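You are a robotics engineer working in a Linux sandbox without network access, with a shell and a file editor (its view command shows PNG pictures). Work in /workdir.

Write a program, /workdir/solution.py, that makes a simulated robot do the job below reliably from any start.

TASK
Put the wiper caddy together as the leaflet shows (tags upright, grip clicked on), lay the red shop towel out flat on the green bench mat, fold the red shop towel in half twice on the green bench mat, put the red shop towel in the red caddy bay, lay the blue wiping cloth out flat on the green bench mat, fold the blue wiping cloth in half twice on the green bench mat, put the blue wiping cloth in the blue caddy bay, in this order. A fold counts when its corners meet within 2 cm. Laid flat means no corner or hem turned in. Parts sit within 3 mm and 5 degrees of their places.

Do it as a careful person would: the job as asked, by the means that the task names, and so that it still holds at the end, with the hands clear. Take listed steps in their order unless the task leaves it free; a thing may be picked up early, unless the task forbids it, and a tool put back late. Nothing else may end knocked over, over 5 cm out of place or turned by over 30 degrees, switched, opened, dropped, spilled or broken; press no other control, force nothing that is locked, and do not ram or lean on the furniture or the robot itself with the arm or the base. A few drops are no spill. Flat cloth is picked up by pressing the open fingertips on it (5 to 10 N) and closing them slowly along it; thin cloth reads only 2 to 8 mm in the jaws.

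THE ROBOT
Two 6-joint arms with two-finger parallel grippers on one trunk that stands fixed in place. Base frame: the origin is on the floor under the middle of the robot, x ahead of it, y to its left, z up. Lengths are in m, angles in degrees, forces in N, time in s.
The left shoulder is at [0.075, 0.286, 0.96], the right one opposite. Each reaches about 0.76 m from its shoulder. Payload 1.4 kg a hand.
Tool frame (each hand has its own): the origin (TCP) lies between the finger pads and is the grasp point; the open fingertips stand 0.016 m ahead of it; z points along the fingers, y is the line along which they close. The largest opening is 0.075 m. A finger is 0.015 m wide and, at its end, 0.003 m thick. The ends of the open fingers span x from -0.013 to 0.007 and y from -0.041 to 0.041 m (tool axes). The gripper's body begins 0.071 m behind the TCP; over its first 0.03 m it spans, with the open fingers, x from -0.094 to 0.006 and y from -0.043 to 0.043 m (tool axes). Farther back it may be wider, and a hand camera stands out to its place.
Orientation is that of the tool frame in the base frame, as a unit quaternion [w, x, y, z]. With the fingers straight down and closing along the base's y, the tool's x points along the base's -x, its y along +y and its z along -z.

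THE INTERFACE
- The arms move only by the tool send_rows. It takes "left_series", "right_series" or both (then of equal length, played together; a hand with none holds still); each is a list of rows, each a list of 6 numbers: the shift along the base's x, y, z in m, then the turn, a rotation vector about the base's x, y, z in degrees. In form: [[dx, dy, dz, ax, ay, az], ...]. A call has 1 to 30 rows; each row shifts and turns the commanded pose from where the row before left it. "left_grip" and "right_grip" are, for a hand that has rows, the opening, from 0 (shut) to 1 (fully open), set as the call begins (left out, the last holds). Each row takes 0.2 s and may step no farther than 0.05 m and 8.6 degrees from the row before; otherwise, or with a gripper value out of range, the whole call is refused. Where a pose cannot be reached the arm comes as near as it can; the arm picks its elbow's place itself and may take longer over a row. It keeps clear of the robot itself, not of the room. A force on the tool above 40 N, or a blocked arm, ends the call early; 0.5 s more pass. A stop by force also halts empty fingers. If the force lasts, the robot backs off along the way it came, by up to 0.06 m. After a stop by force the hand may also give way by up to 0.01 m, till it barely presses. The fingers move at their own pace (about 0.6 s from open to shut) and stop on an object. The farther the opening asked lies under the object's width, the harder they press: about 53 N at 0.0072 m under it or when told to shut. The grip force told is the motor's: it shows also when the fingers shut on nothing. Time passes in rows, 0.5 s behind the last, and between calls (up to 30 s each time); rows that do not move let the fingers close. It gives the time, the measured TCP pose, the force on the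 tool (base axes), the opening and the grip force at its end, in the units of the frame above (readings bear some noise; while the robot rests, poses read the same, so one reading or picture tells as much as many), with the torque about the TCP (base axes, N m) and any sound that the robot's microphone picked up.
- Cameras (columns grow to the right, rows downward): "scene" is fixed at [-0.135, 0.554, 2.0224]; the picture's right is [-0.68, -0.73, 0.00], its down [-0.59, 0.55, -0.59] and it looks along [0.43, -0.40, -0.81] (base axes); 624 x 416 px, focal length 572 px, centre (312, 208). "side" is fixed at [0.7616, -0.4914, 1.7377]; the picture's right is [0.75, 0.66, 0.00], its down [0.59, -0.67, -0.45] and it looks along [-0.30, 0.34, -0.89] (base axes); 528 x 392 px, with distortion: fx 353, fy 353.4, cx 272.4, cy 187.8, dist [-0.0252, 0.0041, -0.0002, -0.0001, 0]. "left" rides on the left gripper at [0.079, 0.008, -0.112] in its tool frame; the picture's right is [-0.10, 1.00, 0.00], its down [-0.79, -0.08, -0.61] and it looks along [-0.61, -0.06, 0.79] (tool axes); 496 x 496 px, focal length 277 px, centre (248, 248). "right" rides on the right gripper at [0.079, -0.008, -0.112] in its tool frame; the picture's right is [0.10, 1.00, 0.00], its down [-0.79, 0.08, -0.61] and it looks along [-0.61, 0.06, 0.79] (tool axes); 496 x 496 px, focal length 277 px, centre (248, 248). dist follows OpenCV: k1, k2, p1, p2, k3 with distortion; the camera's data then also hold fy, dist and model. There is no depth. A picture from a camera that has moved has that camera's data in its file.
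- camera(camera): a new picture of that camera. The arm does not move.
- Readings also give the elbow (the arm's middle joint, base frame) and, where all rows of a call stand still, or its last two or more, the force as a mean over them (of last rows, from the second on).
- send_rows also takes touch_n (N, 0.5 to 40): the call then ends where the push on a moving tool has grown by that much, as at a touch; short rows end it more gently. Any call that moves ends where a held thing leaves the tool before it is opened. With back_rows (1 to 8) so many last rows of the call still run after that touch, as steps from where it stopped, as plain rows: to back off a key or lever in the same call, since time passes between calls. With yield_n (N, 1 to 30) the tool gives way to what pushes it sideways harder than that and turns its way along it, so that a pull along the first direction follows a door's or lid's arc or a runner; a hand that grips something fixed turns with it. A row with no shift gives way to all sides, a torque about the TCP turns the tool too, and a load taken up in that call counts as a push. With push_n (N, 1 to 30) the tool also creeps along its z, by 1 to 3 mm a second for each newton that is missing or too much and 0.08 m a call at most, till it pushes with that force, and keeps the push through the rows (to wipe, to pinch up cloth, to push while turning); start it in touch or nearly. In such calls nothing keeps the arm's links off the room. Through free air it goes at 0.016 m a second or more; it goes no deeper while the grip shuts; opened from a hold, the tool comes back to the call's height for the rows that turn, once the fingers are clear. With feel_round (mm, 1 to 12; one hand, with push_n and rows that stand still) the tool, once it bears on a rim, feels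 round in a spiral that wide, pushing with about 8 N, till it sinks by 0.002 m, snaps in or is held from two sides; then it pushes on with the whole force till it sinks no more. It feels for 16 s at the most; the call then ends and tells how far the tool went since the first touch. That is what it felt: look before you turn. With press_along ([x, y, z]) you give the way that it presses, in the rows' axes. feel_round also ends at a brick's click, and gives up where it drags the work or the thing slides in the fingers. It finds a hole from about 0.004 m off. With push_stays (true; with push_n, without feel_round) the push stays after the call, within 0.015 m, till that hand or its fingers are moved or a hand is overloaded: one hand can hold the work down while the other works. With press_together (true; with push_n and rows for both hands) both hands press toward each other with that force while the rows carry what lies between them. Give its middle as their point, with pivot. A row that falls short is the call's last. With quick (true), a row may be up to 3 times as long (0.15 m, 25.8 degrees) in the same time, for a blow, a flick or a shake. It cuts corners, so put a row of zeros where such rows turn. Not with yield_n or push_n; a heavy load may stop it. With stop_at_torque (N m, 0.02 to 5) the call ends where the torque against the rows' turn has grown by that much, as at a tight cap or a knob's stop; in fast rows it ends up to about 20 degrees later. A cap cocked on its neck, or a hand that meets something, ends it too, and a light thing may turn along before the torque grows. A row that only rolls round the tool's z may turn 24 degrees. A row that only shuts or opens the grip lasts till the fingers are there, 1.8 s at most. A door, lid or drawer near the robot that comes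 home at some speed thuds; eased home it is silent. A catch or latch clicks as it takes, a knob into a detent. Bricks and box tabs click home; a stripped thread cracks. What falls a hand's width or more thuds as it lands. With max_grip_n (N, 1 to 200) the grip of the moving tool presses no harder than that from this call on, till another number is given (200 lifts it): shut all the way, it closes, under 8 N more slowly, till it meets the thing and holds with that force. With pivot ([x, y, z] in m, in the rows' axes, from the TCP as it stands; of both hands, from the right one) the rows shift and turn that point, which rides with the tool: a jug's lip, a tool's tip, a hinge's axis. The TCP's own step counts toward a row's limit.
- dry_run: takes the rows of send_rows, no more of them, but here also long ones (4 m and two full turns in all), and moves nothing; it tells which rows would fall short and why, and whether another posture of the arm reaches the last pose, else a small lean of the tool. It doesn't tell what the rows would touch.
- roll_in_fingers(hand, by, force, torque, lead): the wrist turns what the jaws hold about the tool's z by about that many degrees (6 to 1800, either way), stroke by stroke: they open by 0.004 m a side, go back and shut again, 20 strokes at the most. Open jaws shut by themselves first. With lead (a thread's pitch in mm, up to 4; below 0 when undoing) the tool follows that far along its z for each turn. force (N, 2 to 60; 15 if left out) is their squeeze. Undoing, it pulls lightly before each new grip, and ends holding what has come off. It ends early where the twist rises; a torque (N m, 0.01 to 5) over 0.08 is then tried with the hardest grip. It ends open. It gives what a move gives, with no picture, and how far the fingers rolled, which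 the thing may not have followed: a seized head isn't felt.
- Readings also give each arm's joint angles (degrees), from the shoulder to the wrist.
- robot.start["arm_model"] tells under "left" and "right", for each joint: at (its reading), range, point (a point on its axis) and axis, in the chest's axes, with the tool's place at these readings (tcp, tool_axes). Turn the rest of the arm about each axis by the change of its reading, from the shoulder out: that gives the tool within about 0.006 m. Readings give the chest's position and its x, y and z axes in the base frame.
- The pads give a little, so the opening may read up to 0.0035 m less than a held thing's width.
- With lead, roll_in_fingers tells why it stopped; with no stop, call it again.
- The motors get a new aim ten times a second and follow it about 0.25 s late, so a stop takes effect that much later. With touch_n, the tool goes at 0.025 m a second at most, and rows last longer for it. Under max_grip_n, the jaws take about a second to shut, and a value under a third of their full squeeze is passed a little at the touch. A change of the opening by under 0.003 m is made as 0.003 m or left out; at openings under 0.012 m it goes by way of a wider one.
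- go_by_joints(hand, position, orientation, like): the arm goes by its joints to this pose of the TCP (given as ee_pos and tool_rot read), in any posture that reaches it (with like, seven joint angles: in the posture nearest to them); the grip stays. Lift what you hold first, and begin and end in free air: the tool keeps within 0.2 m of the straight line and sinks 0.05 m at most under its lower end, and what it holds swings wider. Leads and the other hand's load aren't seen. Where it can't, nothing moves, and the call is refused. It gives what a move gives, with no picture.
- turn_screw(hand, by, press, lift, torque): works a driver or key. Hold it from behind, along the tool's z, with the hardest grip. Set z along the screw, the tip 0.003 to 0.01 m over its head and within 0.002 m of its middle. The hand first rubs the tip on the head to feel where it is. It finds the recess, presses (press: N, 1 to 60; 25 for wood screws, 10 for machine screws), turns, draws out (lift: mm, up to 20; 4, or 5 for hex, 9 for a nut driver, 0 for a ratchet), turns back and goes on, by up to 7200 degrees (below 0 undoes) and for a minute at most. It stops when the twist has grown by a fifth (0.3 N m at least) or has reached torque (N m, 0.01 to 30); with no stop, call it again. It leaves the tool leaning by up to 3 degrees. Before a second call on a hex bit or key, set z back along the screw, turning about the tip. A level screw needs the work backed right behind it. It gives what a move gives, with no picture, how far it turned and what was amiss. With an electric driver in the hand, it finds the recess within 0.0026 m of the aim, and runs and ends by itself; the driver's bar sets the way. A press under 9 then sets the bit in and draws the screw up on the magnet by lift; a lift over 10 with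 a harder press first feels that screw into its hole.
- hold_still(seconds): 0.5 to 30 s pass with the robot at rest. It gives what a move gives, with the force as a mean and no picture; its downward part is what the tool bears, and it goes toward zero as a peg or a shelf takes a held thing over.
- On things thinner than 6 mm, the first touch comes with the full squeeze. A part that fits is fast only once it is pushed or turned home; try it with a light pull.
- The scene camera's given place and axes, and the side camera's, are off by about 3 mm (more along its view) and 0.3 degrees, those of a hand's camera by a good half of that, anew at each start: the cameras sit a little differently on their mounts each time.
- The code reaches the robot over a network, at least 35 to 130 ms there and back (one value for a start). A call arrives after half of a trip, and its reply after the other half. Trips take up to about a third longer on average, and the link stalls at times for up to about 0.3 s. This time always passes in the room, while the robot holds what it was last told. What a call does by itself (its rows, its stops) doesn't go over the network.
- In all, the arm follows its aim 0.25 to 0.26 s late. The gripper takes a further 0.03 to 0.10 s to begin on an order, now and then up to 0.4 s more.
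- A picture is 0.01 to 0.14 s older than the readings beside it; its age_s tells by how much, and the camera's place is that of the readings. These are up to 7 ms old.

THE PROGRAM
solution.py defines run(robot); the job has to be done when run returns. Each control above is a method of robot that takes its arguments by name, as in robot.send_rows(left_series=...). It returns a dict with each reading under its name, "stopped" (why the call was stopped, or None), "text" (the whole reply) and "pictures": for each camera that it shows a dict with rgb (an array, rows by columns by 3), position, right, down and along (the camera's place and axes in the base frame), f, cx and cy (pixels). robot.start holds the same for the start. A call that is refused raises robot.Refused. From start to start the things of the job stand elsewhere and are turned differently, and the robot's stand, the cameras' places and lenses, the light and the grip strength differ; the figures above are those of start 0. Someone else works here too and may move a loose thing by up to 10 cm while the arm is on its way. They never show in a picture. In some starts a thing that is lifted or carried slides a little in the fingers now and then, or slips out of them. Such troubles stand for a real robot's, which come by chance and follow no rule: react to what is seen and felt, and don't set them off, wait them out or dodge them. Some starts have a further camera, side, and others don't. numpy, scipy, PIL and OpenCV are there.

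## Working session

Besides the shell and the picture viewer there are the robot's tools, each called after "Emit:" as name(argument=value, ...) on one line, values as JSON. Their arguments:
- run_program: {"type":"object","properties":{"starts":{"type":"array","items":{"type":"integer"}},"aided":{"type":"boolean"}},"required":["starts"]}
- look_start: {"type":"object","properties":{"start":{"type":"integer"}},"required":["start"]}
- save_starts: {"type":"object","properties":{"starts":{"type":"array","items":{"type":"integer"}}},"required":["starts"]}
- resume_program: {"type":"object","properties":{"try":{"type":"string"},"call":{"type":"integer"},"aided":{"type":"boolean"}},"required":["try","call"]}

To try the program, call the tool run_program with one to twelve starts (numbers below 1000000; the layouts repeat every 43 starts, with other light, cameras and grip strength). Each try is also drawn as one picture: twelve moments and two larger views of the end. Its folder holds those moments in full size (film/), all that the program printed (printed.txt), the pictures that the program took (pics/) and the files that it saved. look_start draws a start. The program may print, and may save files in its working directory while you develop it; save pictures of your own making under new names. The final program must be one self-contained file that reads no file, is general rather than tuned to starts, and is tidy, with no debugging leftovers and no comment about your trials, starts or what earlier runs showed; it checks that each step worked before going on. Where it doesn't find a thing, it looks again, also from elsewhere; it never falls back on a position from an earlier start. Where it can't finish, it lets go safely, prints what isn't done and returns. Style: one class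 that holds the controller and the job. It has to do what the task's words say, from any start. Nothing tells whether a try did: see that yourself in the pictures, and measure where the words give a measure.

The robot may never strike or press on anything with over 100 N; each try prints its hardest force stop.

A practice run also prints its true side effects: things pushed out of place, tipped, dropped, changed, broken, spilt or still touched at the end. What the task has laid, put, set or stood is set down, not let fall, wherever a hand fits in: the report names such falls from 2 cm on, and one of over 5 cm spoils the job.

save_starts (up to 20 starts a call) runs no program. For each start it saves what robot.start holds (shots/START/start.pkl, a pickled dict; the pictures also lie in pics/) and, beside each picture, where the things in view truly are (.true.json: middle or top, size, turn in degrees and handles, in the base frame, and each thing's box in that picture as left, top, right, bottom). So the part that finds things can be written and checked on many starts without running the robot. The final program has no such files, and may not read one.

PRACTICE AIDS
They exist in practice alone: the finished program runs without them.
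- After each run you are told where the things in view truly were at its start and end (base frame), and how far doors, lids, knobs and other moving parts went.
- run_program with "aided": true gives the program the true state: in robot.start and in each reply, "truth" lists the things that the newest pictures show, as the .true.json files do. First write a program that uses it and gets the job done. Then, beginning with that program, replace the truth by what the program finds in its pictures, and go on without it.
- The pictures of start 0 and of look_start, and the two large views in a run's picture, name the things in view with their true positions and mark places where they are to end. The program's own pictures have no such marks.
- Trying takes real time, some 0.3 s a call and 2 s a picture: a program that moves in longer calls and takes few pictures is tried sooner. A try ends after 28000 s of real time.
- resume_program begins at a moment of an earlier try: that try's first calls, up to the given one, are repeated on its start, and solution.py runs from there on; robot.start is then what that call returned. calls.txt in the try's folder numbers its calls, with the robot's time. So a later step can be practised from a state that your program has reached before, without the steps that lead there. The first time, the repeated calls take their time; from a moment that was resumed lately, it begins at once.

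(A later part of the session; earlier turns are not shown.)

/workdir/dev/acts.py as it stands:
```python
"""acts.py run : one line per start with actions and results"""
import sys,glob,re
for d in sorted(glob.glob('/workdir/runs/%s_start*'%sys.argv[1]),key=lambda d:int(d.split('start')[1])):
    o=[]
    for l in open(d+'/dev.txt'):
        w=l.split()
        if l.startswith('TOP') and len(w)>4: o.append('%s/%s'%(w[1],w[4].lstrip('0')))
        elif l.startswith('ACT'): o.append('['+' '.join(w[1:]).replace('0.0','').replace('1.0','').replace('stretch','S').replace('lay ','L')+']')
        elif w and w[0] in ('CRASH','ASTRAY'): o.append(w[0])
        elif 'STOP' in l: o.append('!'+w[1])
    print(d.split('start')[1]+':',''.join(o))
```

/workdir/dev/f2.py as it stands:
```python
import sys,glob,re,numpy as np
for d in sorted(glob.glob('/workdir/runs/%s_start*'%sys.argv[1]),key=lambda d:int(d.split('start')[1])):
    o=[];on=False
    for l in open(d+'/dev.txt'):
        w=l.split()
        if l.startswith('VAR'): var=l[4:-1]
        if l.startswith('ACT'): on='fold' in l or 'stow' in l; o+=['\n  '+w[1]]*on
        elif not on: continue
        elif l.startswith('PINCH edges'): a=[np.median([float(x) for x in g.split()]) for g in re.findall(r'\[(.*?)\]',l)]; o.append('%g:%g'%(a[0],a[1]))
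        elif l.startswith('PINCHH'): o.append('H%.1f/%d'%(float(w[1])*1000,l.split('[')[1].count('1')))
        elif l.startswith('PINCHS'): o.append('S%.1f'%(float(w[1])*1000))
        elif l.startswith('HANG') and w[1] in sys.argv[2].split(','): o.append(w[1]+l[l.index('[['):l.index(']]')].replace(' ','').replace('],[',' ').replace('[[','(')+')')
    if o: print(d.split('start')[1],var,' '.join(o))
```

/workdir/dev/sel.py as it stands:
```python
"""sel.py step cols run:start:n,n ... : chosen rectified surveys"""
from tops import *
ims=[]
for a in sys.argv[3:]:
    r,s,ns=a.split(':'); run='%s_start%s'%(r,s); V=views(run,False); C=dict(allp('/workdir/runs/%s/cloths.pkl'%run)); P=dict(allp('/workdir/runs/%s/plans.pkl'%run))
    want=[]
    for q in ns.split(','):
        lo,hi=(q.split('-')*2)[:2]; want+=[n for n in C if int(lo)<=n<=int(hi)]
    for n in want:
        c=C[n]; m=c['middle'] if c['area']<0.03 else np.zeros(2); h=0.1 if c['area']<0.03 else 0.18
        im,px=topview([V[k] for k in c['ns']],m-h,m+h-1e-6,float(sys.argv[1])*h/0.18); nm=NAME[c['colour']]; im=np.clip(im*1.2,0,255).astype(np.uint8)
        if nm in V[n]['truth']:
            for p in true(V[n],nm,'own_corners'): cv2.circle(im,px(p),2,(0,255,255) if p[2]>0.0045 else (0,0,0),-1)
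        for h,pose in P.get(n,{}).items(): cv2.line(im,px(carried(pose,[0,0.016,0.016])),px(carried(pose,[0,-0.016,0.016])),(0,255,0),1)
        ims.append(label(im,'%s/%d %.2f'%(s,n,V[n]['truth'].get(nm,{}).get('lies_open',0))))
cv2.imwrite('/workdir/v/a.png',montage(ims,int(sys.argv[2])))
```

Emit:
run_program(starts=[43,44,45,46,47,48,49,50,51,52,53,54], aided=true)

```text
start 43: the program ran to its end; ended at 663 s after 363 calls; force stops 0; side effects: none; picture: runs/045_start43/film.png
truly, at the start (base frame, m): divider middle [0.343, -0.488, 0.788], turned -26.0 degrees; red tag middle [0.505, -0.484, 0.781], turned -14.0 degrees; blue tag middle [0.684, -0.457, 0.781], turned 1.0 degrees; carry grip middle [0.725, -0.234, 0.753], turned 82.0 degrees; red shop towel middle [0.385, 0.367, 0.757], its own corners [[0.421, 0.393, 0.741], [0.484, 0.347, 0.751], [0.322, 0.344, 0.741], [0.343, 0.448, 0.748]], 26% lying open; green bench mat top [0.425, 0.0, 0.742], turned -90.0 degrees; red caddy bay top [0.368, -0.305, 0.744], turned -90.0 degrees; blue wiping cloth middle [0.598, 0.36, 0.759], its own corners [[0.52, 0.364, 0.741], [0.518, 0.301, 0.741], [0.587, 0.279, 0.753], [0.63, 0.467, 0.741]], 23% lying open; blue caddy bay top [0.562, -0.305, 0.744], turned -90.0 degrees; divider stand middle [0.343, -0.488, 0.753], turned -26.0 degrees; first tag stand middle [0.505, -0.484, 0.753], turned -14.0 degrees; wiper caddy middle [0.465, -0.301, 0.765], turned -90.0 degrees
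truly, at the end (base frame, m): divider middle [0.464, -0.305, 0.786], turned -90.0 degrees; red tag middle [0.365, -0.202, 0.779], turned 0.0 degrees; blue tag middle [0.564, -0.203, 0.779], turned 0.0 degrees; carry grip middle [0.464, -0.305, 0.827], turned 90.0 degrees; red shop towel middle [0.385, 0.367, 0.757], its own corners [[0.421, 0.393, 0.741], [0.484, 0.347, 0.751], [0.322, 0.344, 0.741], [0.343, 0.448, 0.748]], 26% lying open; green bench mat top [0.425, 0.0, 0.742], turned -90.0 degrees; red caddy bay top [0.368, -0.305, 0.744], turned -90.0 degrees; blue wiping cloth middle [0.422, 0.001, 0.745], its own corners [[0.286, 0.134, 0.743], [0.294, -0.131, 0.743], [0.549, -0.133, 0.743], [0.529, 0.135, 0.743]], 93% lying open; blue caddy bay top [0.562, -0.305, 0.744], turned -90.0 degrees; divider stand middle [0.343, -0.488, 0.753], turned -26.0 degrees; wiper caddy middle [0.465, -0.301, 0.765], turned -90.0 degrees; first tag stand middle [0.505, -0.482, 0.753], turned -14.0 degrees; leaflet middle [0.744, 0.055, 0.873], turned -86.0 degrees

start 44: the program ran to its end; ended at 658 s after 381 calls; force stops 0; side effects: none; picture: runs/045_start44/film.png
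truly, at the start (base frame, m): divider middle [0.368, -0.459, 0.788], turned -1.0 degrees; red tag middle [0.524, -0.501, 0.781], turned 30.0 degrees; blue tag middle [0.659, -0.488, 0.781], turned -4.0 degrees; carry grip middle [0.763, -0.277, 0.753], turned 112.0 degrees; red shop towel middle [0.36, 0.344, 0.76], its own corners [[0.394, 0.365, 0.741], [0.454, 0.318, 0.752], [0.294, 0.315, 0.741], [0.316, 0.417, 0.741]], 24% lying open; green bench mat top [0.425, 0.0, 0.742], turned -90.0 degrees; red caddy bay top [0.368, -0.305, 0.744], turned -90.0 degrees; blue wiping cloth middle [0.564, 0.319, 0.759], its own corners [[0.501, 0.311, 0.741], [0.533, 0.231, 0.744], [0.567, 0.224, 0.75], [0.559, 0.442, 0.741]], 22% lying open; blue caddy bay top [0.562, -0.305, 0.744], turned -90.0 degrees; divider stand middle [0.368, -0.459, 0.753], turned -1.0 degrees; first tag stand middle [0.524, -0.501, 0.753], turned 30.0 degrees; wiper caddy middle [0.465, -0.301, 0.765], turned -90.0 degrees
truly, at the end (base frame, m): divider middle [0.465, -0.306, 0.786], turned -90.0 degrees; red tag middle [0.365, -0.203, 0.779], turned 180.0 degrees; blue tag middle [0.565, -0.203, 0.779], turned 0.0 degrees; carry grip middle [0.465, -0.306, 0.827], turned 90.0 degrees; red shop towel middle [0.456, -0.002, 0.746], its own corners [[0.574, 0.144, 0.757], [0.312, 0.121, 0.743], [0.349, -0.145, 0.743], [0.604, -0.122, 0.753]], 95% lying open; green bench mat top [0.425, 0.0, 0.742], turned -90.0 degrees; red caddy bay top [0.368, -0.305, 0.744], turned -90.0 degrees; blue wiping cloth middle [0.564, 0.319, 0.759], its own corners [[0.501, 0.311, 0.741], [0.533, 0.231, 0.744], [0.567, 0.224, 0.75], [0.559, 0.442, 0.741]], 22% lying open; blue caddy bay top [0.562, -0.305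, 0.744], turned -90.0 degrees; divider stand middle [0.368, -0.458, 0.753], turned 0.0 degrees; wiper caddy middle [0.465, -0.301, 0.765], turned -90.0 degrees; first tag stand middle [0.522, -0.499, 0.753], turned 35.0 degrees; leaflet middle [0.773, 0.06, 0.873], turned -104.0 degrees

start 45: the program ran to its end; ended at 791 s after 502 calls; force stops 0; side effects: none; picture: runs/045_start45/film.png
truly, at the start (base frame, m): divider middle [0.369, -0.472, 0.788], turned 8.0 degrees; red tag middle [0.52, -0.451, 0.781], turned -5.0 degrees; blue tag middle [0.63, -0.497, 0.781], turned -30.0 degrees; carry grip middle [0.631, -0.025, 0.753], turned 78.0 degrees; red shop towel middle [0.363, 0.287, 0.758], its own corners [[0.396, 0.308, 0.741], [0.455, 0.256, 0.748], [0.286, 0.293, 0.741], [0.32, 0.357, 0.741]], 25% lying open; green bench mat top [0.425, 0.0, 0.742], turned -90.0 degrees; red caddy bay top [0.368, -0.305, 0.744], turned -90.0 degrees; blue wiping cloth middle [0.584, 0.342, 0.76], its own corners [[0.513, 0.322, 0.741], [0.56, 0.25, 0.741], [0.622, 0.306, 0.78], [0.595, 0.464, 0.741]], 24% lying open; blue caddy bay top [0.562, -0.305, 0.744], turned -90.0 degrees; divider stand middle [0.369, -0.472, 0.753], turned 8.0 degrees; wiper caddy middle [0.465, -0.301, 0.765], turned -90.0 degrees; first tag stand middle [0.52, -0.451, 0.753], turned -5.0 degrees; second tag stand middle [0.63, -0.497, 0.753], turned -30.0 degrees
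truly, at the end (base frame, m): divider middle [0.465, -0.305, 0.786], turned 90.0 degrees; red tag middle [0.364, -0.203, 0.779], turned 0.0 degrees; blue tag middle [0.565, -0.203, 0.779], turned 0.0 degrees; carry grip middle [0.465, -0.305, 0.827], turned 90.0 degrees; red shop towel middle [0.364, 0.287, 0.756], its own corners [[0.396, 0.308, 0.741], [0.456, 0.256, 0.748], [0.294, 0.288, 0.741], [0.32, 0.357, 0.741]], 25% lying open; green bench mat top [0.425, 0.0, 0.742], turned -90.0 degrees; red caddy bay top [0.368, -0.306, 0.744], turned -90.0 degrees; blue wiping cloth middle [0.394, -0.001, 0.749], its own corners [[0.331, -0.127, 0.746], [0.344, 0.144, 0.747], [0.502, 0.088, 0.747], [0.332, -0.09, 0.754]], 45% lying open; blue caddy bay top [0.562, -0.306, 0.744], turned -90.0 degrees; wiper caddy middle [0.465, -0.302, 0.765], turned -90.0 degrees

start 46: the program ran to its end; ended at 414 s after 283 calls; force stops 0; side effects: none; picture: runs/045_start46/film.png
truly, at the start (base frame, m): divider middle [0.36, -0.461, 0.788], turned -4.0 degrees; red tag middle [0.521, -0.457, 0.781], turned -16.0 degrees; blue tag middle [0.749, -0.404, 0.781], turned 30.0 degrees; carry grip middle [0.669, -0.062, 0.753], turned 90.0 degrees; red shop towel middle [0.381, 0.362, 0.757], its own corners [[0.43, 0.372, 0.741], [0.438, 0.295, 0.744], [0.29, 0.392, 0.741], [0.349, 0.449, 0.745]], 25% lying open; green bench mat top [0.425, 0.0, 0.742], turned -90.0 degrees; red caddy bay top [0.368, -0.305, 0.744], turned -90.0 degrees; blue wiping cloth middle [0.616, 0.372, 0.757], its own corners [[0.545, 0.348, 0.741], [0.612, 0.284, 0.742], [0.605, 0.264, 0.768], [0.583, 0.48, 0.741]], 23% lying open; blue caddy bay top [0.562, -0.305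, 0.744], turned -90.0 degrees; divider stand middle [0.36, -0.461, 0.753], turned -4.0 degrees; first tag stand middle [0.521, -0.457, 0.753], turned -16.0 degrees; wiper caddy middle [0.465, -0.301, 0.765], turned -90.0 degrees
truly, at the end (base frame, m): divider middle [0.416, -0.297, 0.786], turned -91.0 degrees; red tag middle [0.317, -0.192, 0.779], turned -1.0 degrees; blue tag middle [0.414, 0.0, 0.744], turned 1.0 degrees; carry grip middle [0.416, -0.297, 0.827], turned -91.0 degrees; red shop towel middle [0.381, 0.362, 0.757], its own corners [[0.43, 0.372, 0.741], [0.438, 0.295, 0.744], [0.29, 0.392, 0.741], [0.349, 0.449, 0.745]], 25% lying open; green bench mat top [0.425, 0.0, 0.742], turned -90.0 degrees; red caddy bay top [0.319, -0.295, 0.744], turned -91.0 degrees; blue wiping cloth middle [0.616, 0.372, 0.757], its own corners [[0.545, 0.348, 0.741], [0.612, 0.284, 0.742], [0.605, 0.264, 0.768], [0.583, 0.48, 0.741]], 23% lying open; blue caddy bay top [0.513, -0.298, 0.744], turned -91.0 degrees; wiper caddy middle [0.416, -0.293, 0.765], turned -91.0 degrees; first tag stand middle [0.521, -0.458, 0.753], turned -16.0 degrees; second tag stand middle [0.749, -0.405, 0.753], turned 25.0 degrees; divider stand middle [0.36, -0.46, 0.753], turned -4.0 degrees; leaflet middle [0.832, -0.051, 0.873], turned -81.0 degrees

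start 47: the program ran to its end; ended at 662 s after 367 calls; force stops 0; side effects: none; picture: runs/045_start47/film.png
truly, at the start (base frame, m): divider middle [0.35, -0.518, 0.788], turned 1.0 degrees; red tag middle [0.502, -0.506, 0.781], turned 6.0 degrees; blue tag middle [0.597, -0.519, 0.781], turned -7.0 degrees; carry grip middle [0.625, -0.025, 0.753], turned 124.0 degrees; red shop towel middle [0.358, 0.209, 0.755], its own corners [[0.416, 0.229, 0.741], [0.441, 0.164, 0.759], [0.264, 0.228, 0.741], [0.338, 0.296, 0.742]], 28% lying open; green bench mat top [0.425, -0.05, 0.742], turned -90.0 degrees; red caddy bay top [0.368, -0.355, 0.744], turned -90.0 degrees; blue wiping cloth middle [0.582, 0.223, 0.757], its own corners [[0.513, 0.215, 0.741], [0.555, 0.123, 0.744], [0.568, 0.148, 0.761], [0.57, 0.327, 0.741]], 23% lying open; blue caddy bay top [0.562, -0.355, 0.744], turned -90.0 degrees; divider stand middle [0.35, -0.518, 0.753], turned 1.0 degrees; wiper caddy middle [0.465, -0.351, 0.765], turned -90.0 degrees; first tag stand middle [0.502, -0.506, 0.753], turned 6.0 degrees
truly, at the end (base frame, m): divider middle [0.465, -0.356, 0.786], turned -90.0 degrees; red tag middle [0.364, -0.253, 0.779], turned 0.0 degrees; blue tag middle [0.564, -0.252, 0.78], turned 0.0 degrees; carry grip middle [0.465, -0.356, 0.827], turned -90.0 degrees; red shop towel middle [0.358, 0.209, 0.755], its own corners [[0.416, 0.229, 0.741], [0.441, 0.164, 0.759], [0.264, 0.228, 0.741], [0.338, 0.296, 0.742]], 28% lying open; green bench mat top [0.425, -0.05, 0.742], turned -90.0 degrees; red caddy bay top [0.368, -0.355, 0.744], turned -90.0 degrees; blue wiping cloth middle [0.389, -0.048, 0.749], its own corners [[0.275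, 0.081, 0.743], [0.53, 0.053, 0.743], [0.495, -0.161, 0.756], [0.304, -0.144, 0.764]], 68% lying open; blue caddy bay top [0.562, -0.355, 0.744], turned -90.0 degrees; wiper caddy middle [0.465, -0.351, 0.765], turned -90.0 degrees

start 48: the program ran to its end; ended at 470 s after 290 calls; force stops 0; side effects: none; picture: runs/045_start48/film.png
truly, at the start (base frame, m): divider middle [0.345, -0.498, 0.788], turned -18.0 degrees; red tag middle [0.503, -0.491, 0.781], turned 26.0 degrees; blue tag middle [0.649, -0.48, 0.781], turned 24.0 degrees; carry grip middle [0.64, -0.113, 0.753], turned -71.0 degrees; red shop towel middle [0.369, 0.295, 0.758], its own corners [[0.407, 0.318, 0.741], [0.469, 0.277, 0.746], [0.279, 0.305, 0.741], [0.321, 0.371, 0.741]], 28% lying open; green bench mat top [0.425, 0.0, 0.742], turned -90.0 degrees; red caddy bay top [0.368, -0.305, 0.744], turned -90.0 degrees; blue wiping cloth middle [0.628, 0.333, 0.756], its own corners [[0.552, 0.291, 0.741], [0.594, 0.234, 0.763], [0.634, 0.239, 0.745], [0.624, 0.455, 0.741]], 23% lying open; blue caddy bay top [0.562, -0.305, 0.744], turned -90.0 degrees; divider stand middle [0.345, -0.498, 0.753], turned -18.0 degrees; first tag stand middle [0.503, -0.491, 0.753], turned 26.0 degrees; wiper caddy middle [0.465, -0.301, 0.765], turned -90.0 degrees
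truly, at the end (base frame, m): divider middle [0.465, -0.306, 0.786], turned -90.0 degrees; red tag middle [0.365, -0.203, 0.779], turned 0.0 degrees; blue tag middle [0.565, -0.203, 0.779], turned 0.0 degrees; carry grip middle [0.465, -0.306, 0.827], turned 90.0 degrees; red shop towel middle [0.366, -0.293, 0.752], its own corners [[0.308, -0.227, 0.745], [0.32, -0.223, 0.746], [0.295, -0.238, 0.746], [0.296, -0.228, 0.745]], 25% lying open; green bench mat top [0.425, 0.0, 0.742], turned -90.0 degrees; red caddy bay top [0.368, -0.305, 0.744], turned -90.0 degrees; blue wiping cloth middle [0.628, 0.333, 0.756], its own corners [[0.552, 0.291, 0.741], [0.594, 0.234, 0.763], [0.634, 0.239, 0.745], [0.624, 0.455, 0.741]], 23% lying open; blue caddy bay top [0.562, -0.305, 0.744], turned -90.0 degrees; wiper caddy middle [0.465, -0.301, 0.765], turned -90.0 degrees; divider stand middle [0.345, -0.498, 0.753], turned -18.0 degrees; first tag stand middle [0.503, -0.492, 0.753], turned 27.0 degrees; second tag stand middle [0.648, -0.481, 0.753], turned 24.0 degrees

start 49: the program ran to its end; ended at 198 s after 126 calls; force stops 0; side effects: none; picture: runs/045_start49/film.png
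truly, at the start (base frame, m): divider middle [0.359, -0.489, 0.788], turned -19.0 degrees; red tag middle [0.507, -0.488, 0.781], turned 7.0 degrees; blue tag middle [0.613, -0.479, 0.781], turned -22.0 degrees; carry grip middle [0.608, -0.112, 0.753], turned -93.0 degrees; red shop towel middle [0.386, 0.341, 0.758], its own corners [[0.439, 0.359, 0.741], [0.454, 0.284, 0.741], [0.297, 0.369, 0.741], [0.367, 0.411, 0.742]], 24% lying open; green bench mat top [0.425, 0.0, 0.742], turned -90.0 degrees; red caddy bay top [0.368, -0.305, 0.744], turned -90.0 degrees; blue wiping cloth middle [0.605, 0.383, 0.76], its own corners [[0.539, 0.364, 0.741], [0.589, 0.285, 0.746], [0.627, 0.32, 0.795], [0.579, 0.502, 0.741]], 25% lying open; blue caddy bay top [0.562, -0.305, 0.744], turned -90.0 degrees; divider stand middle [0.359, -0.489, 0.753], turned -19.0 degrees; first tag stand middle [0.507, -0.488, 0.753], turned 7.0 degrees; wiper caddy middle [0.465, -0.301, 0.765], turned -90.0 degrees; second tag stand middle [0.613, -0.479, 0.753], turned -22.0 degrees
truly, at the end (base frame, m): divider middle [0.464, -0.306, 0.786], turned 90.0 degrees; red tag middle [0.507, -0.488, 0.781], turned 7.0 degrees; blue tag middle [0.613, -0.479, 0.781], turned -22.0 degrees; carry grip middle [0.464, -0.071, 0.755], turned 178.0 degrees; red shop towel middle [0.386, 0.341, 0.758], its own corners [[0.439, 0.359, 0.741], [0.454, 0.284, 0.741], [0.297, 0.369, 0.741], [0.367, 0.411, 0.742]], 24% lying open; green bench mat top [0.425, 0.0, 0.742], turned -90.0 degrees; red caddy bay top [0.368, -0.305, 0.744], turned -90.0 degrees; blue wiping cloth middle [0.605, 0.383, 0.76], its own corners [[0.539, 0.364, 0.741], [0.589, 0.285, 0.746], [0.627, 0.32, 0.795], [0.579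, 0.502, 0.741]], 25% lying open; blue caddy bay top [0.562, -0.305, 0.744], turned -90.0 degrees; wiper caddy middle [0.465, -0.301, 0.765], turned -90.0 degrees; first tag stand middle [0.507, -0.488, 0.753], turned 7.0 degrees; second tag stand middle [0.613, -0.479, 0.753], turned -22.0 degrees; leaflet middle [0.803, -0.038, 0.873], turned -82.0 degrees; divider stand middle [0.359, -0.489, 0.753], turned -19.0 degrees

start 50: the program ran to its end; ended at 632 s after 370 calls; force stops 0; side effects: none; picture: runs/045_start50/film.png
truly, at the start (base frame, m): divider middle [0.351, -0.49, 0.788], turned 21.0 degrees; red tag middle [0.528, -0.46, 0.781], turned 5.0 degrees; blue tag middle [0.703, -0.456, 0.781], turned 9.0 degrees; carry grip middle [0.621, -0.136, 0.753], turned 57.0 degrees; red shop towel middle [0.363, 0.343, 0.758], its own corners [[0.408, 0.37, 0.741], [0.451, 0.326, 0.757], [0.299, 0.359, 0.741], [0.326, 0.429, 0.741]], 27% lying open; green bench mat top [0.425, 0.0, 0.742], turned -90.0 degrees; red caddy bay top [0.368, -0.305, 0.744], turned -90.0 degrees; blue wiping cloth middle [0.582, 0.264, 0.755], its own corners [[0.496, 0.277, 0.741], [0.548, 0.169, 0.744], [0.567, 0.173, 0.761], [0.603, 0.39, 0.741]], 26% lying open; blue caddy bay top [0.562, -0.305, 0.744], turned -90.0 degrees; divider stand middle [0.351, -0.49, 0.753], turned 21.0 degrees; wiper caddy middle [0.465, -0.301, 0.765], turned -90.0 degrees; first tag stand middle [0.528, -0.46, 0.753], turned 5.0 degrees
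truly, at the end (base frame, m): divider middle [0.465, -0.305, 0.786], turned 90.0 degrees; red tag middle [0.364, -0.203, 0.779], turned 0.0 degrees; blue tag middle [0.565, -0.203, 0.779], turned 0.0 degrees; carry grip middle [0.465, -0.305, 0.827], turned 90.0 degrees; red shop towel middle [0.419, -0.005, 0.747], its own corners [[0.542, -0.134, 0.746], [0.294, -0.129, 0.743], [0.302, 0.099, 0.755], [0.542, 0.092, 0.747]], 77% lying open; green bench mat top [0.425, 0.0, 0.742], turned -90.0 degrees; red caddy bay top [0.368, -0.305, 0.744], turned -90.0 degrees; blue wiping cloth middle [0.581, 0.264, 0.755], its own corners [[0.496, 0.278, 0.741], [0.548, 0.17, 0.743], [0.566, 0.173, 0.762], [0.603, 0.39, 0.741]], 26% lying open; blue caddy bay top [0.562, -0.305, 0.744], turned -90.0 degrees; divider stand middle [0.35, -0.488, 0.753], turned 21.0 degrees; wiper caddy middle [0.465, -0.301, 0.765], turned -90.0 degrees; first tag stand middle [0.528, -0.459, 0.753], turned 5.0 degrees; leaflet middle [0.813, 0.021, 0.873], turned -78.0 degrees

start 51: the program ran to its end; ended at 612 s after 364 calls; force stops 0; side effects: none; picture: runs/045_start51/film.png
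truly, at the start (base frame, m): divider middle [0.316, -0.516, 0.788], turned 8.0 degrees; red tag middle [0.477, -0.509, 0.781], turned 0.0 degrees; blue tag middle [0.571, -0.541, 0.781], turned 6.0 degrees; carry grip middle [0.58, -0.158, 0.753], turned 60.0 degrees; red shop towel middle [0.347, 0.328, 0.757], its own corners [[0.381, 0.34, 0.742], [0.442, 0.296, 0.762], [0.252, 0.266, 0.741], [0.276, 0.393, 0.742]], 28% lying open; green bench mat top [0.375, -0.05, 0.742], turned -90.0 degrees; red caddy bay top [0.318, -0.355, 0.744], turned -90.0 degrees; blue wiping cloth middle [0.556, 0.261, 0.759], its own corners [[0.481, 0.242, 0.741], [0.541, 0.163, 0.741], [0.58, 0.223, 0.791], [0.52, 0.379, 0.741]], 25% lying open; blue caddy bay top [0.512, -0.355, 0.744], turned -90.0 degrees; divider stand middle [0.316, -0.516, 0.753], turned 8.0 degrees; wiper caddy middle [0.415, -0.351, 0.765], turned -90.0 degrees; first tag stand middle [0.477, -0.509, 0.753], turned 0.0 degrees; second tag stand middle [0.571, -0.541, 0.753], turned 6.0 degrees
truly, at the end (base frame, m): divider middle [0.415, -0.356, 0.786], turned -90.0 degrees; red tag middle [0.315, -0.253, 0.779], turned 0.0 degrees; blue tag middle [0.515, -0.253, 0.779], turned 0.0 degrees; carry grip middle [0.415, -0.356, 0.827], turned -90.0 degrees; red shop towel middle [0.347, 0.328, 0.757], its own corners [[0.381, 0.34, 0.742], [0.442, 0.296, 0.762], [0.252, 0.266, 0.741], [0.276, 0.393, 0.742]], 28% lying open; green bench mat top [0.375, -0.05, 0.742], turned -90.0 degrees; red caddy bay top [0.318, -0.355, 0.744], turned -90.0 degrees; blue wiping cloth middle [0.383, -0.029, 0.745], its own corners [[0.254, -0.174, 0.743], [0.516, -0.146, 0.758], [0.511, 0.118, 0.746], [0.24, 0.093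, 0.748]], 95% lying open; blue caddy bay top [0.512, -0.355, 0.744], turned -90.0 degrees; divider stand middle [0.316, -0.514, 0.753], turned 8.0 degrees; wiper caddy middle [0.415, -0.351, 0.765], turned -90.0 degrees; first tag stand middle [0.477, -0.508, 0.753], turned 0.0 degrees; second tag stand middle [0.571, -0.543, 0.753], turned 7.0 degrees; leaflet middle [0.764, -0.022, 0.873], turned -81.0 degrees

start 52: the program ran to its end; ended at 770 s after 461 calls; force stops 0; side effects: none; picture: runs/045_start52/film.png
truly, at the start (base frame, m): divider middle [0.353, -0.455, 0.788], turned 7.0 degrees; red tag middle [0.507, -0.448, 0.781], turned 0.0 degrees; blue tag middle [0.71, -0.387, 0.781], turned -7.0 degrees; carry grip middle [0.61, -0.111, 0.754], turned 2.0 degrees; red shop towel middle [0.329, 0.327, 0.757], its own corners [[0.377, 0.343, 0.741], [0.405, 0.262, 0.745], [0.245, 0.348, 0.741], [0.301, 0.407, 0.746]], 25% lying open; green bench mat top [0.425, 0.0, 0.742], turned -90.0 degrees; red caddy bay top [0.368, -0.305, 0.744], turned -90.0 degrees; blue wiping cloth middle [0.581, 0.342, 0.757], its own corners [[0.519, 0.285, 0.741], [0.587, 0.246, 0.747], [0.606, 0.244, 0.766], [0.535, 0.442, 0.741]], 24% lying open; blue caddy bay top [0.562, -0.305, 0.744], turned -90.0 degrees; divider stand middle [0.353, -0.455, 0.753], turned 7.0 degrees; first tag stand middle [0.507, -0.448, 0.753], turned 0.0 degrees; wiper caddy middle [0.465, -0.301, 0.765], turned -90.0 degrees
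truly, at the end (base frame, m): divider middle [0.464, -0.306, 0.786], turned -90.0 degrees; red tag middle [0.365, -0.202, 0.779], turned 0.0 degrees; blue tag middle [0.565, -0.202, 0.779], turned 0.0 degrees; carry grip middle [0.464, -0.306, 0.827], turned -90.0 degrees; red shop towel middle [0.365, -0.284, 0.75], its own corners [[0.308, -0.238, 0.761], [0.303, -0.22, 0.745], [0.303, -0.209, 0.75], [0.305, -0.212, 0.751]], 26% lying open; green bench mat top [0.425, 0.0, 0.742], turned -90.0 degrees; red caddy bay top [0.368, -0.305, 0.744], turned -90.0 degrees; blue wiping cloth middle [0.581, 0.342, 0.757], its own corners [[0.519, 0.285, 0.741], [0.587, 0.246, 0.747], [0.606, 0.244, 0.766], [0.535, 0.442, 0.741]], 24% lying open; blue caddy bay top [0.562, -0.305, 0.744], turned -90.0 degrees; wiper caddy middle [0.465, -0.301, 0.765], turned -90.0 degrees; divider stand middle [0.352, -0.451, 0.753], turned 7.0 degrees; first tag stand middle [0.507, -0.446, 0.753], turned 0.0 degrees; second tag stand middle [0.711, -0.387, 0.753], turned -7.0 degrees

start 53: the program ran to its end; ended at 617 s after 375 calls; force stops 0; side effects: none; picture: runs/045_start53/film.png
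truly, at the start (base frame, m): divider middle [0.369, -0.473, 0.788], turned -4.0 degrees; red tag middle [0.521, -0.483, 0.781], turned 10.0 degrees; blue tag middle [0.651, -0.459, 0.781], turned -20.0 degrees; carry grip middle [0.608, -0.005, 0.754], turned -132.0 degrees; red shop towel middle [0.348, 0.296, 0.758], its own corners [[0.376, 0.31, 0.741], [0.43, 0.244, 0.752], [0.238, 0.279, 0.741], [0.312, 0.377, 0.748]], 25% lying open; green bench mat top [0.425, 0.0, 0.742], turned -90.0 degrees; red caddy bay top [0.368, -0.305, 0.744], turned -90.0 degrees; blue wiping cloth middle [0.585, 0.351, 0.76], its own corners [[0.514, 0.356, 0.741], [0.52, 0.27, 0.749], [0.584, 0.261, 0.741], [0.601, 0.458, 0.741]], 23% lying open; blue caddy bay top [0.562, -0.305, 0.744], turned -90.0 degrees; divider stand middle [0.369, -0.473, 0.753], turned -4.0 degrees; wiper caddy middle [0.465, -0.301, 0.765], turned -90.0 degrees; first tag stand middle [0.521, -0.483, 0.753], turned 10.0 degrees
truly, at the end (base frame, m): divider middle [0.465, -0.306, 0.786], turned -90.0 degrees; red tag middle [0.365, -0.202, 0.779], turned 0.0 degrees; blue tag middle [0.565, -0.202, 0.779], turned 0.0 degrees; carry grip middle [0.465, -0.306, 0.827], turned 89.0 degrees; red shop towel middle [0.348, 0.296, 0.758], its own corners [[0.376, 0.31, 0.741], [0.43, 0.244, 0.752], [0.238, 0.279, 0.741], [0.312, 0.377, 0.748]], 25% lying open; green bench mat top [0.425, 0.0, 0.742], turned -90.0 degrees; red caddy bay top [0.368, -0.305, 0.744], turned -90.0 degrees; blue wiping cloth middle [0.44, -0.004, 0.745], its own corners [[0.31, 0.142, 0.743], [0.575, 0.116, 0.743], [0.571, -0.136, 0.743], [0.301, -0.136, 0.743]], 94% lying open; blue caddy bay top [0.562, -0.305, 0.744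], turned -90.0 degrees; wiper caddy middle [0.465, -0.301, 0.765], turned -90.0 degrees

start 54: the program ran to its end; ended at 144 s after 83 calls; force stops 0; side effects: none; picture: runs/045_start54/film.png
truly, at the start (base frame, m): divider middle [0.337, -0.658, 0.788], turned -2.0 degrees; red tag middle [0.47, -0.605, 0.781], turned 0.0 degrees; blue tag middle [0.666, -0.546, 0.781], turned 14.0 degrees; carry grip middle [0.558, -0.149, 0.754], turned 38.0 degrees; red shop towel middle [0.29, 0.139, 0.758], its own corners [[0.323, 0.156, 0.741], [0.377, 0.097, 0.752], [0.219, 0.121, 0.741], [0.235, 0.208, 0.741]], 25% lying open; green bench mat top [0.375, -0.15, 0.742], turned -90.0 degrees; red caddy bay top [0.318, -0.455, 0.744], turned -90.0 degrees; blue wiping cloth middle [0.537, 0.19, 0.759], its own corners [[0.464, 0.213, 0.741], [0.496, 0.116, 0.742], [0.506, 0.188, 0.773], [0.559, 0.326, 0.741]], 30% lying open; blue caddy bay top [0.512, -0.455, 0.744], turned -90.0 degrees; divider stand middle [0.337, -0.658, 0.753], turned -2.0 degrees; first tag stand middle [0.47, -0.605, 0.753], turned 0.0 degrees; wiper caddy middle [0.415, -0.451, 0.765], turned -90.0 degrees
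truly, at the end (base frame, m): divider middle [0.337, -0.658, 0.788], turned -2.0 degrees; red tag middle [0.47, -0.605, 0.781], turned 0.0 degrees; blue tag middle [0.666, -0.546, 0.781], turned 14.0 degrees; carry grip middle [0.558, -0.149, 0.754], turned 38.0 degrees; red shop towel middle [0.29, 0.139, 0.758], its own corners [[0.323, 0.156, 0.741], [0.377, 0.097, 0.752], [0.219, 0.121, 0.741], [0.235, 0.208, 0.741]], 25% lying open; green bench mat top [0.375, -0.15, 0.742], turned -90.0 degrees; red caddy bay top [0.318, -0.455, 0.744], turned -90.0 degrees; blue wiping cloth middle [0.537, 0.19, 0.759], its own corners [[0.464, 0.213, 0.741], [0.496, 0.116, 0.742], [0.506, 0.188, 0.773], [0.559, 0.326, 0.741]], 30% lying open; blue caddy bay top [0.512, -0.455, 0.744], turned -90.0 degrees; wiper caddy middle [0.415, -0.451, 0.765], turned -90.0 degrees; leaflet middle [0.726, -0.218, 0.873], turned -92.0 degrees; orange lead middle [0.43, 0.625, 0.743]; first tag stand middle [0.47, -0.605, 0.753], turned 0.0 degrees; second tag stand middle [0.666, -0.546, 0.753], turned 14.0 degrees; orange plug middle [0.562, 0.602, 0.747], turned -90.0 degrees; divider stand middle [0.337, -0.658, 0.753], turned -2.0 degrees
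```

```bash
cd /workdir; python3 dev/acts.py 045 | cut -c1-520; for s in 46 49 54; do echo == $s; grep -h "^INSPECT\|^GRASP\|^INHAND\|^ERR\|STOP\|^DONE" runs/045_start$s/dev.txt | cut -c1-170 | tail -14; done; python3 dev/f2.py 045 top,bay | cut -c1-250
```

```text
43: 186/.23198/.18[L1]211/.21[L-1]225/.47[L1]243/.5[L-1]257/.59[L1]273/.64[L-1]292/.7[L1]306/.82[S 3]316/.87[U 2 45]325/.75[S 2]335/.91[S 3]344/.93[L1]363/.93
44: 180/.24192/.28[L1]214/.4[L-1]227/.63[L-1]244/.71[L1]257/.81[S 3]264/.88[U 3 45]272/.81[S 3]281/.87[S 3]290/.85[L-1]ASTRAY307/.89[S 3]316/.93[U 3 6]324/.7[S 3]ASTRAYASTRAY335/.87[S 0]344/.93[L-1]!survey364/.89[U 3 6]372/.7[S 3]381/.95
45: 185/.24197/.17[L1]210/.21[L-1]224/.33[L1]237/.34[L-1]252/.52[L1]264/.66[L-1]283/.73[L1]301/.94[S 3]310/.93[U 3 45]318/.81[S 3]327/.95[S 3]336/.93[L-1]351/1.0[fold1]367/.49[fold2]423/.49[fold2]490/.51[L-1]502/.45
46: 
47: 193/.23205/.16[L-1]218/.24[L1]233/.44[L-1]247/.45[L1]263/.48[L-1]276/.67[L1]288/.61[L-1]300/.61[L1]312/.72[L-1]324/.68[L1]337/.8[S 1][L-1]351/.89[S 2]359/.86[U 2 6]367/.68
48: 167/.28179/.22[L-1]192/.52[L1]207/.8[U 3 45]215/.76[S 3]224/1.0[fold1]236/.51[fold2]263/.26[stow]
49: !fly
50: 168/.27182/.27[L-1]200/.6[L1]212/.75[L-1]227/.79[L1]242/.94[S 0]252/.95[U 3 6]259/.76[S 3]269/.94[S 3]278/.93[L-1]294/.88[U 1 6]304/.74[S 1]314/.92[S 1]324/.95[L1]339/.95[S 3]348/1.0[fold1]!pinch360/.9[U 0 45]370/.77
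51: 170/.25182/.35[L-1]195/.49[L1]207/.68[L-1]225/.92[U 1 6]234/.74[S 1]244/.92[S 1]254/.94[L-1]269/.92[U 0 45]!hover[L1]284/.78[S 3]293/.89[U 3 6]301/.76[S 3]310/.98[S 3]319/.98[L-1]335/.93[S 1]345/.96[U 1 45]354/.84[S 1]!stroke364/.95
52: 202/.25214/.3[L-1]227/.59[L1]240/.73[L-1]256/.98[fold1]268/.52[fold2]298/.25[L-1]311/.28[L1]325/.53[L-1]342/.68[L1]357/.96[U 3 45]365/.79[S 3]373/.9[S 2]380/.93[L-1]395/.99[fold1]407/.51[fold2]434/.26[stow]
53: ASTRAYASTRAY174/.23186/.19[L-1]198/.28[L1]216/.3[L1]232/.34[L-1]247/.66[L1]260/.75[L-1]273/.86[S 1]281/.9[U 1 6]288/.69[S 1]296/.91[S 1]304/.95[L-1]318/.99[S 3]325/.99[U 0 45]!hover[L1]ASTRAYASTRAYASTRAYASTRAY345/.93[S 3]352/.91[U 3 6]360/.77[S 3]367/.93[S 3]375/.94
54: 
== 46
GRASP red tag 6 0 0 0 0.033600000000000005 180 0.019
DONE red tag True
INSPECT blue tag 0.5493072715844062 [ 0.3233 -0.4037  0.006 ] 29.17033194257424
GRASP blue tag 63 0 -5 0 0.033600000000000005 0 0.019
INHAND blue tag [0.51, 0.51] (array([-0.8, -0.4,  1.6]), array([ 0.4, -0.5,  0.2])) (array([-0.8, -0.4,  1.6]), array([ 0.4, -0.4,  0.2]))
INHAND blue tag [0.49, 0.49] (array([-0.3, -0.3, -6.1]), array([0.6, 1.4, 0.1])) (array([-0.3, -0.3, -6.2]), array([0.6, 1.4, 0.1]))
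INHAND blue tag [0.5, 0.5] (array([-0.9, -0.3, -5.1]), array([0.4, 1.5, 0.1])) (array([-0.9, -0.3, -5.1]), array([0.4, 1.6, 0.1]))
INHAND blue tag [0.48, 0.48] (array([-0.4, -0.3, -0.2]), array([0.8, 0.9, 0.4])) (array([-0.4, -0.3, -0.2]), array([0.8, 0.9, 0.4]))
INSPECT blue tag 0.12027563117290771 [-0.0165 -0.0295  0.006 ] 2.7462908096161
INSPECT blue tag 0.2674512992446557 [ 0.3783 -0.1742  0.006 ] 99.01407598206835
INSPECT blue tag 0.2694029724970012 [ 0.3791 -0.1741  0.006 ] 98.1562919713688
INSPECT blue tag 0.12457078054214518 [-0.0158 -0.0307  0.006 ] -177.57792772462346
INSPECT blue tag 0.19860870378479872 [ 0.3751 -0.1486  0.006 ] 101.00522904623737
ERR the blue tag is not to be found standing on the bench
== 49
INSPECT divider 0.6384106199313868 [-0.0661 -0.4889  0.006 ] 161.32908159473675
GRASP divider 0 0 0 0 0.04032 180 0.02
DONE divider True
INSPECT grip 0.6335572476787894 [ 0.1833 -0.1109  0.001 ] 87.25689583836015
GRASP grip -8 8 0 0 0.016 180 0.039
INSPECT grip 0.5851224480349532 [-0.0155 -0.0396  0.001 ] 93.00219901770507
GRASP grip 0 0 0 0 0.021 0 0.039
113 fly 20r 7s t=178 | r [40.0, -70.3, 48.5] e[-0.1, -0.2, 2.8] F[-2.3, -2.0, 0.8] op 0.0/40 | l [-19.0, 65.1, 214.3] e[-1.3, 1.0, 0.9] F[-1.2, 0.4, -0.5] op 75.1/0  STOP
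INHAND grip [0.32, 0.55] (array([-1.8, -0.3,  0.6]), array([-0.6, -1. , -0.5])) (array([ -1.3,  -0.6, -24.3]), array([-0. , -2.3, -0.9]))
ERR DROPPED grip
== 54
INSPECT divider 0.21726725799967816 [ 0.2944 -0.0219  0.006 ] 87.75484826084454
INSPECT divider 0.24846591600939583 [-0.0369 -0.5092  0.006 ] 178.23627732128577
INSPECT divider 0.19413782714508487 [0.3351 0.0625 0.006 ] -2.86408225585368
INSPECT divider 0.21543728034529747 [ 0.3456 -0.19    0.006 ] 0.7214993636669723
ERR the divider is not to be found standing on the bench
45 blue 0.011 
  fold1 top(-91,-124,7 -93,150,3 -94,149,4 -74,-126,10) 
  fold2 0:9 H2.4/9 -1.5:3.5 0.5:12.5 -1.5:9.5 H2.2/9 1:10 H2.6/9 -2:7.5 H2.0/9 -1.5:1 4:15.5 2.5:14.5 H2.0/9 top(-93,-121,7 -93,150,3 -107,133,3 -97,-99,11) 
  fold2 0.5:15 H2.4/9 0.5:2 1.5:22 2:21 H2.9/9 1:1.5 2.5:27 1.5:24.5 H3.3/9 2.5:2.5 2.5:4.5 2:4 2.5:5.5 3.5:4.5 4.5:21.5 3.5:6 4:4.5 4:5 4.5:4.5 4:4 4:4 top(-93,-122,7 -93,150,3 -101,76,4 -86,-79,9)
48 red 0.011 
  fold1 top(-94,-124,9 -95,-121,10 -93,152,4 -94,151,3) 
  fold2 -2:-2 -1.5:6.5 -1.5:10 -2.5:6 H1.6/0 S2.2 top(-87,147,3 -73,153,3 -100,142,5 -102,148,3) 
  stow bay(-117,-227,5 -105,-223,6 -130,-238,6 -129,-228,5)
50 red 0.013 
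  fold1 top(117,-134,6 -131,-129,3 -119,148,12 116,144,6)
52 red 0.011 
  fold1 top(-95,-121,3 -93,150,3 -97,154,11 -97,-122,9) 
  fold2 -1.5:-1.5 -1:10 -1.5:6 -1:13 -1.5:8 H1.6/4 S1.7 top(-39,66,3 -55,130,3 -107,141,3 -75,115,3) 
  fold1 top(-96,151,19 -93,-122,12 -91,-126,3 -98,151,3) 
  fold2 -1:-1 -0.5:9 -0.5:11.5 -1:10.5 H3.7/0 S1.9 top(-84,141,21 -100,143,3 -104,150,4 -104,148,6) 
  stow bay(-117,-238,21 -122,-220,5 -122,-209,10 -120,-212,11)
```

```bash
cd /workdir/dev; python3 sel.py 0.0012 6 045:45:310,318,327 045:50:252,259,269,294,304,314 045:51:225,234,244 045:53:281,288,296,352,360,367 045:52:357,365,373 045:44:364,372,381
```

```text
(no output)
```

View /workdir/v/a.png

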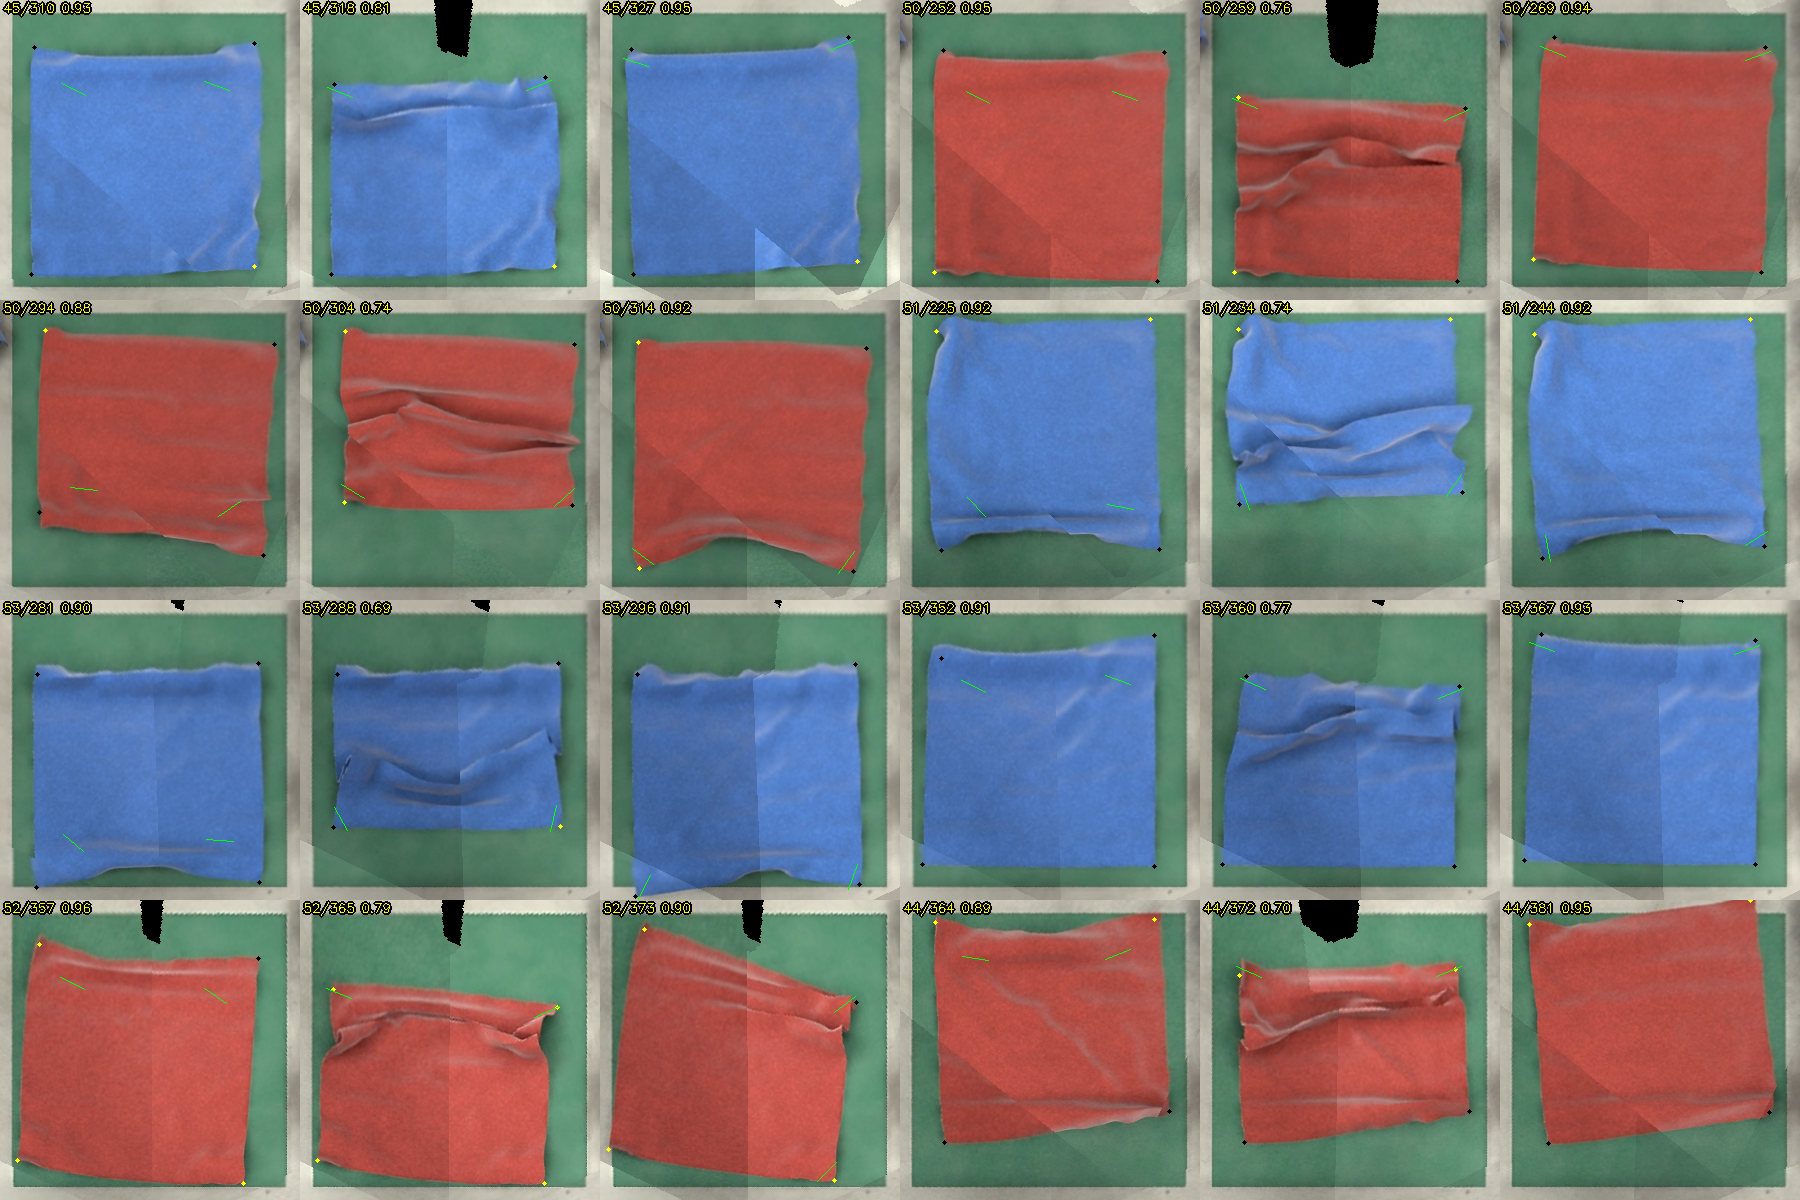

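```bash
cd /workdir/dev; python3 sel.py 0.0015 8 045:43:198,211,225,243,257,273,292,306 045:47:218,233,247,263,276,288,300,312,324,337,351 045:45:210,224,237,252,264; grep -h "PINCH width" ../runs/045_start4[37]/dev.txt | cut -c12-42 | tr '\n' ';'
```

```text
 0.135 [0.0033, 0.0039] 1.0 {'l; 0.176 [0.003, 0.0021] -1.0 {'l; 0.219 [0.0024, 0.0024] 1.0 {'l; 0.175 [0.0021, 0.0024] -1.0 {'; 0.167 [0.0024, 0.003] 1.0 {'le; 0.189 [0.0018, 0.0021] -1.0 {'; 0.219 [0.0021, 0.0021] 1.0 {'l; 0.242 [0.0021, 0.0024] 1.0 {'l; 0.107 [0.0048, 0.0036] -1.0 {'; 0.204 [0.0019, 0.0029] 1.0 {'l; 0.215 [0.0024, 0.0031] -1.0 {'; 0.286 [0.0019, 0.0022] 1.0 {'l; 0.209 [0.002, 0.0014] -1.0 {'l; 0.177 [0.002, 0.0058] 1.0 {'le; 0.186 [0.0026, 0.0032] -1.0 {'; 0.189 [0.0026, 0.0056] 1.0 {'l; 0.206 [0.0026, 0.002] -1.0 {'l; 0.198 [0.002, 0.0019] 1.0 {'le; 0.247 [0.002, 0.0024] -1.0 {'l;
```

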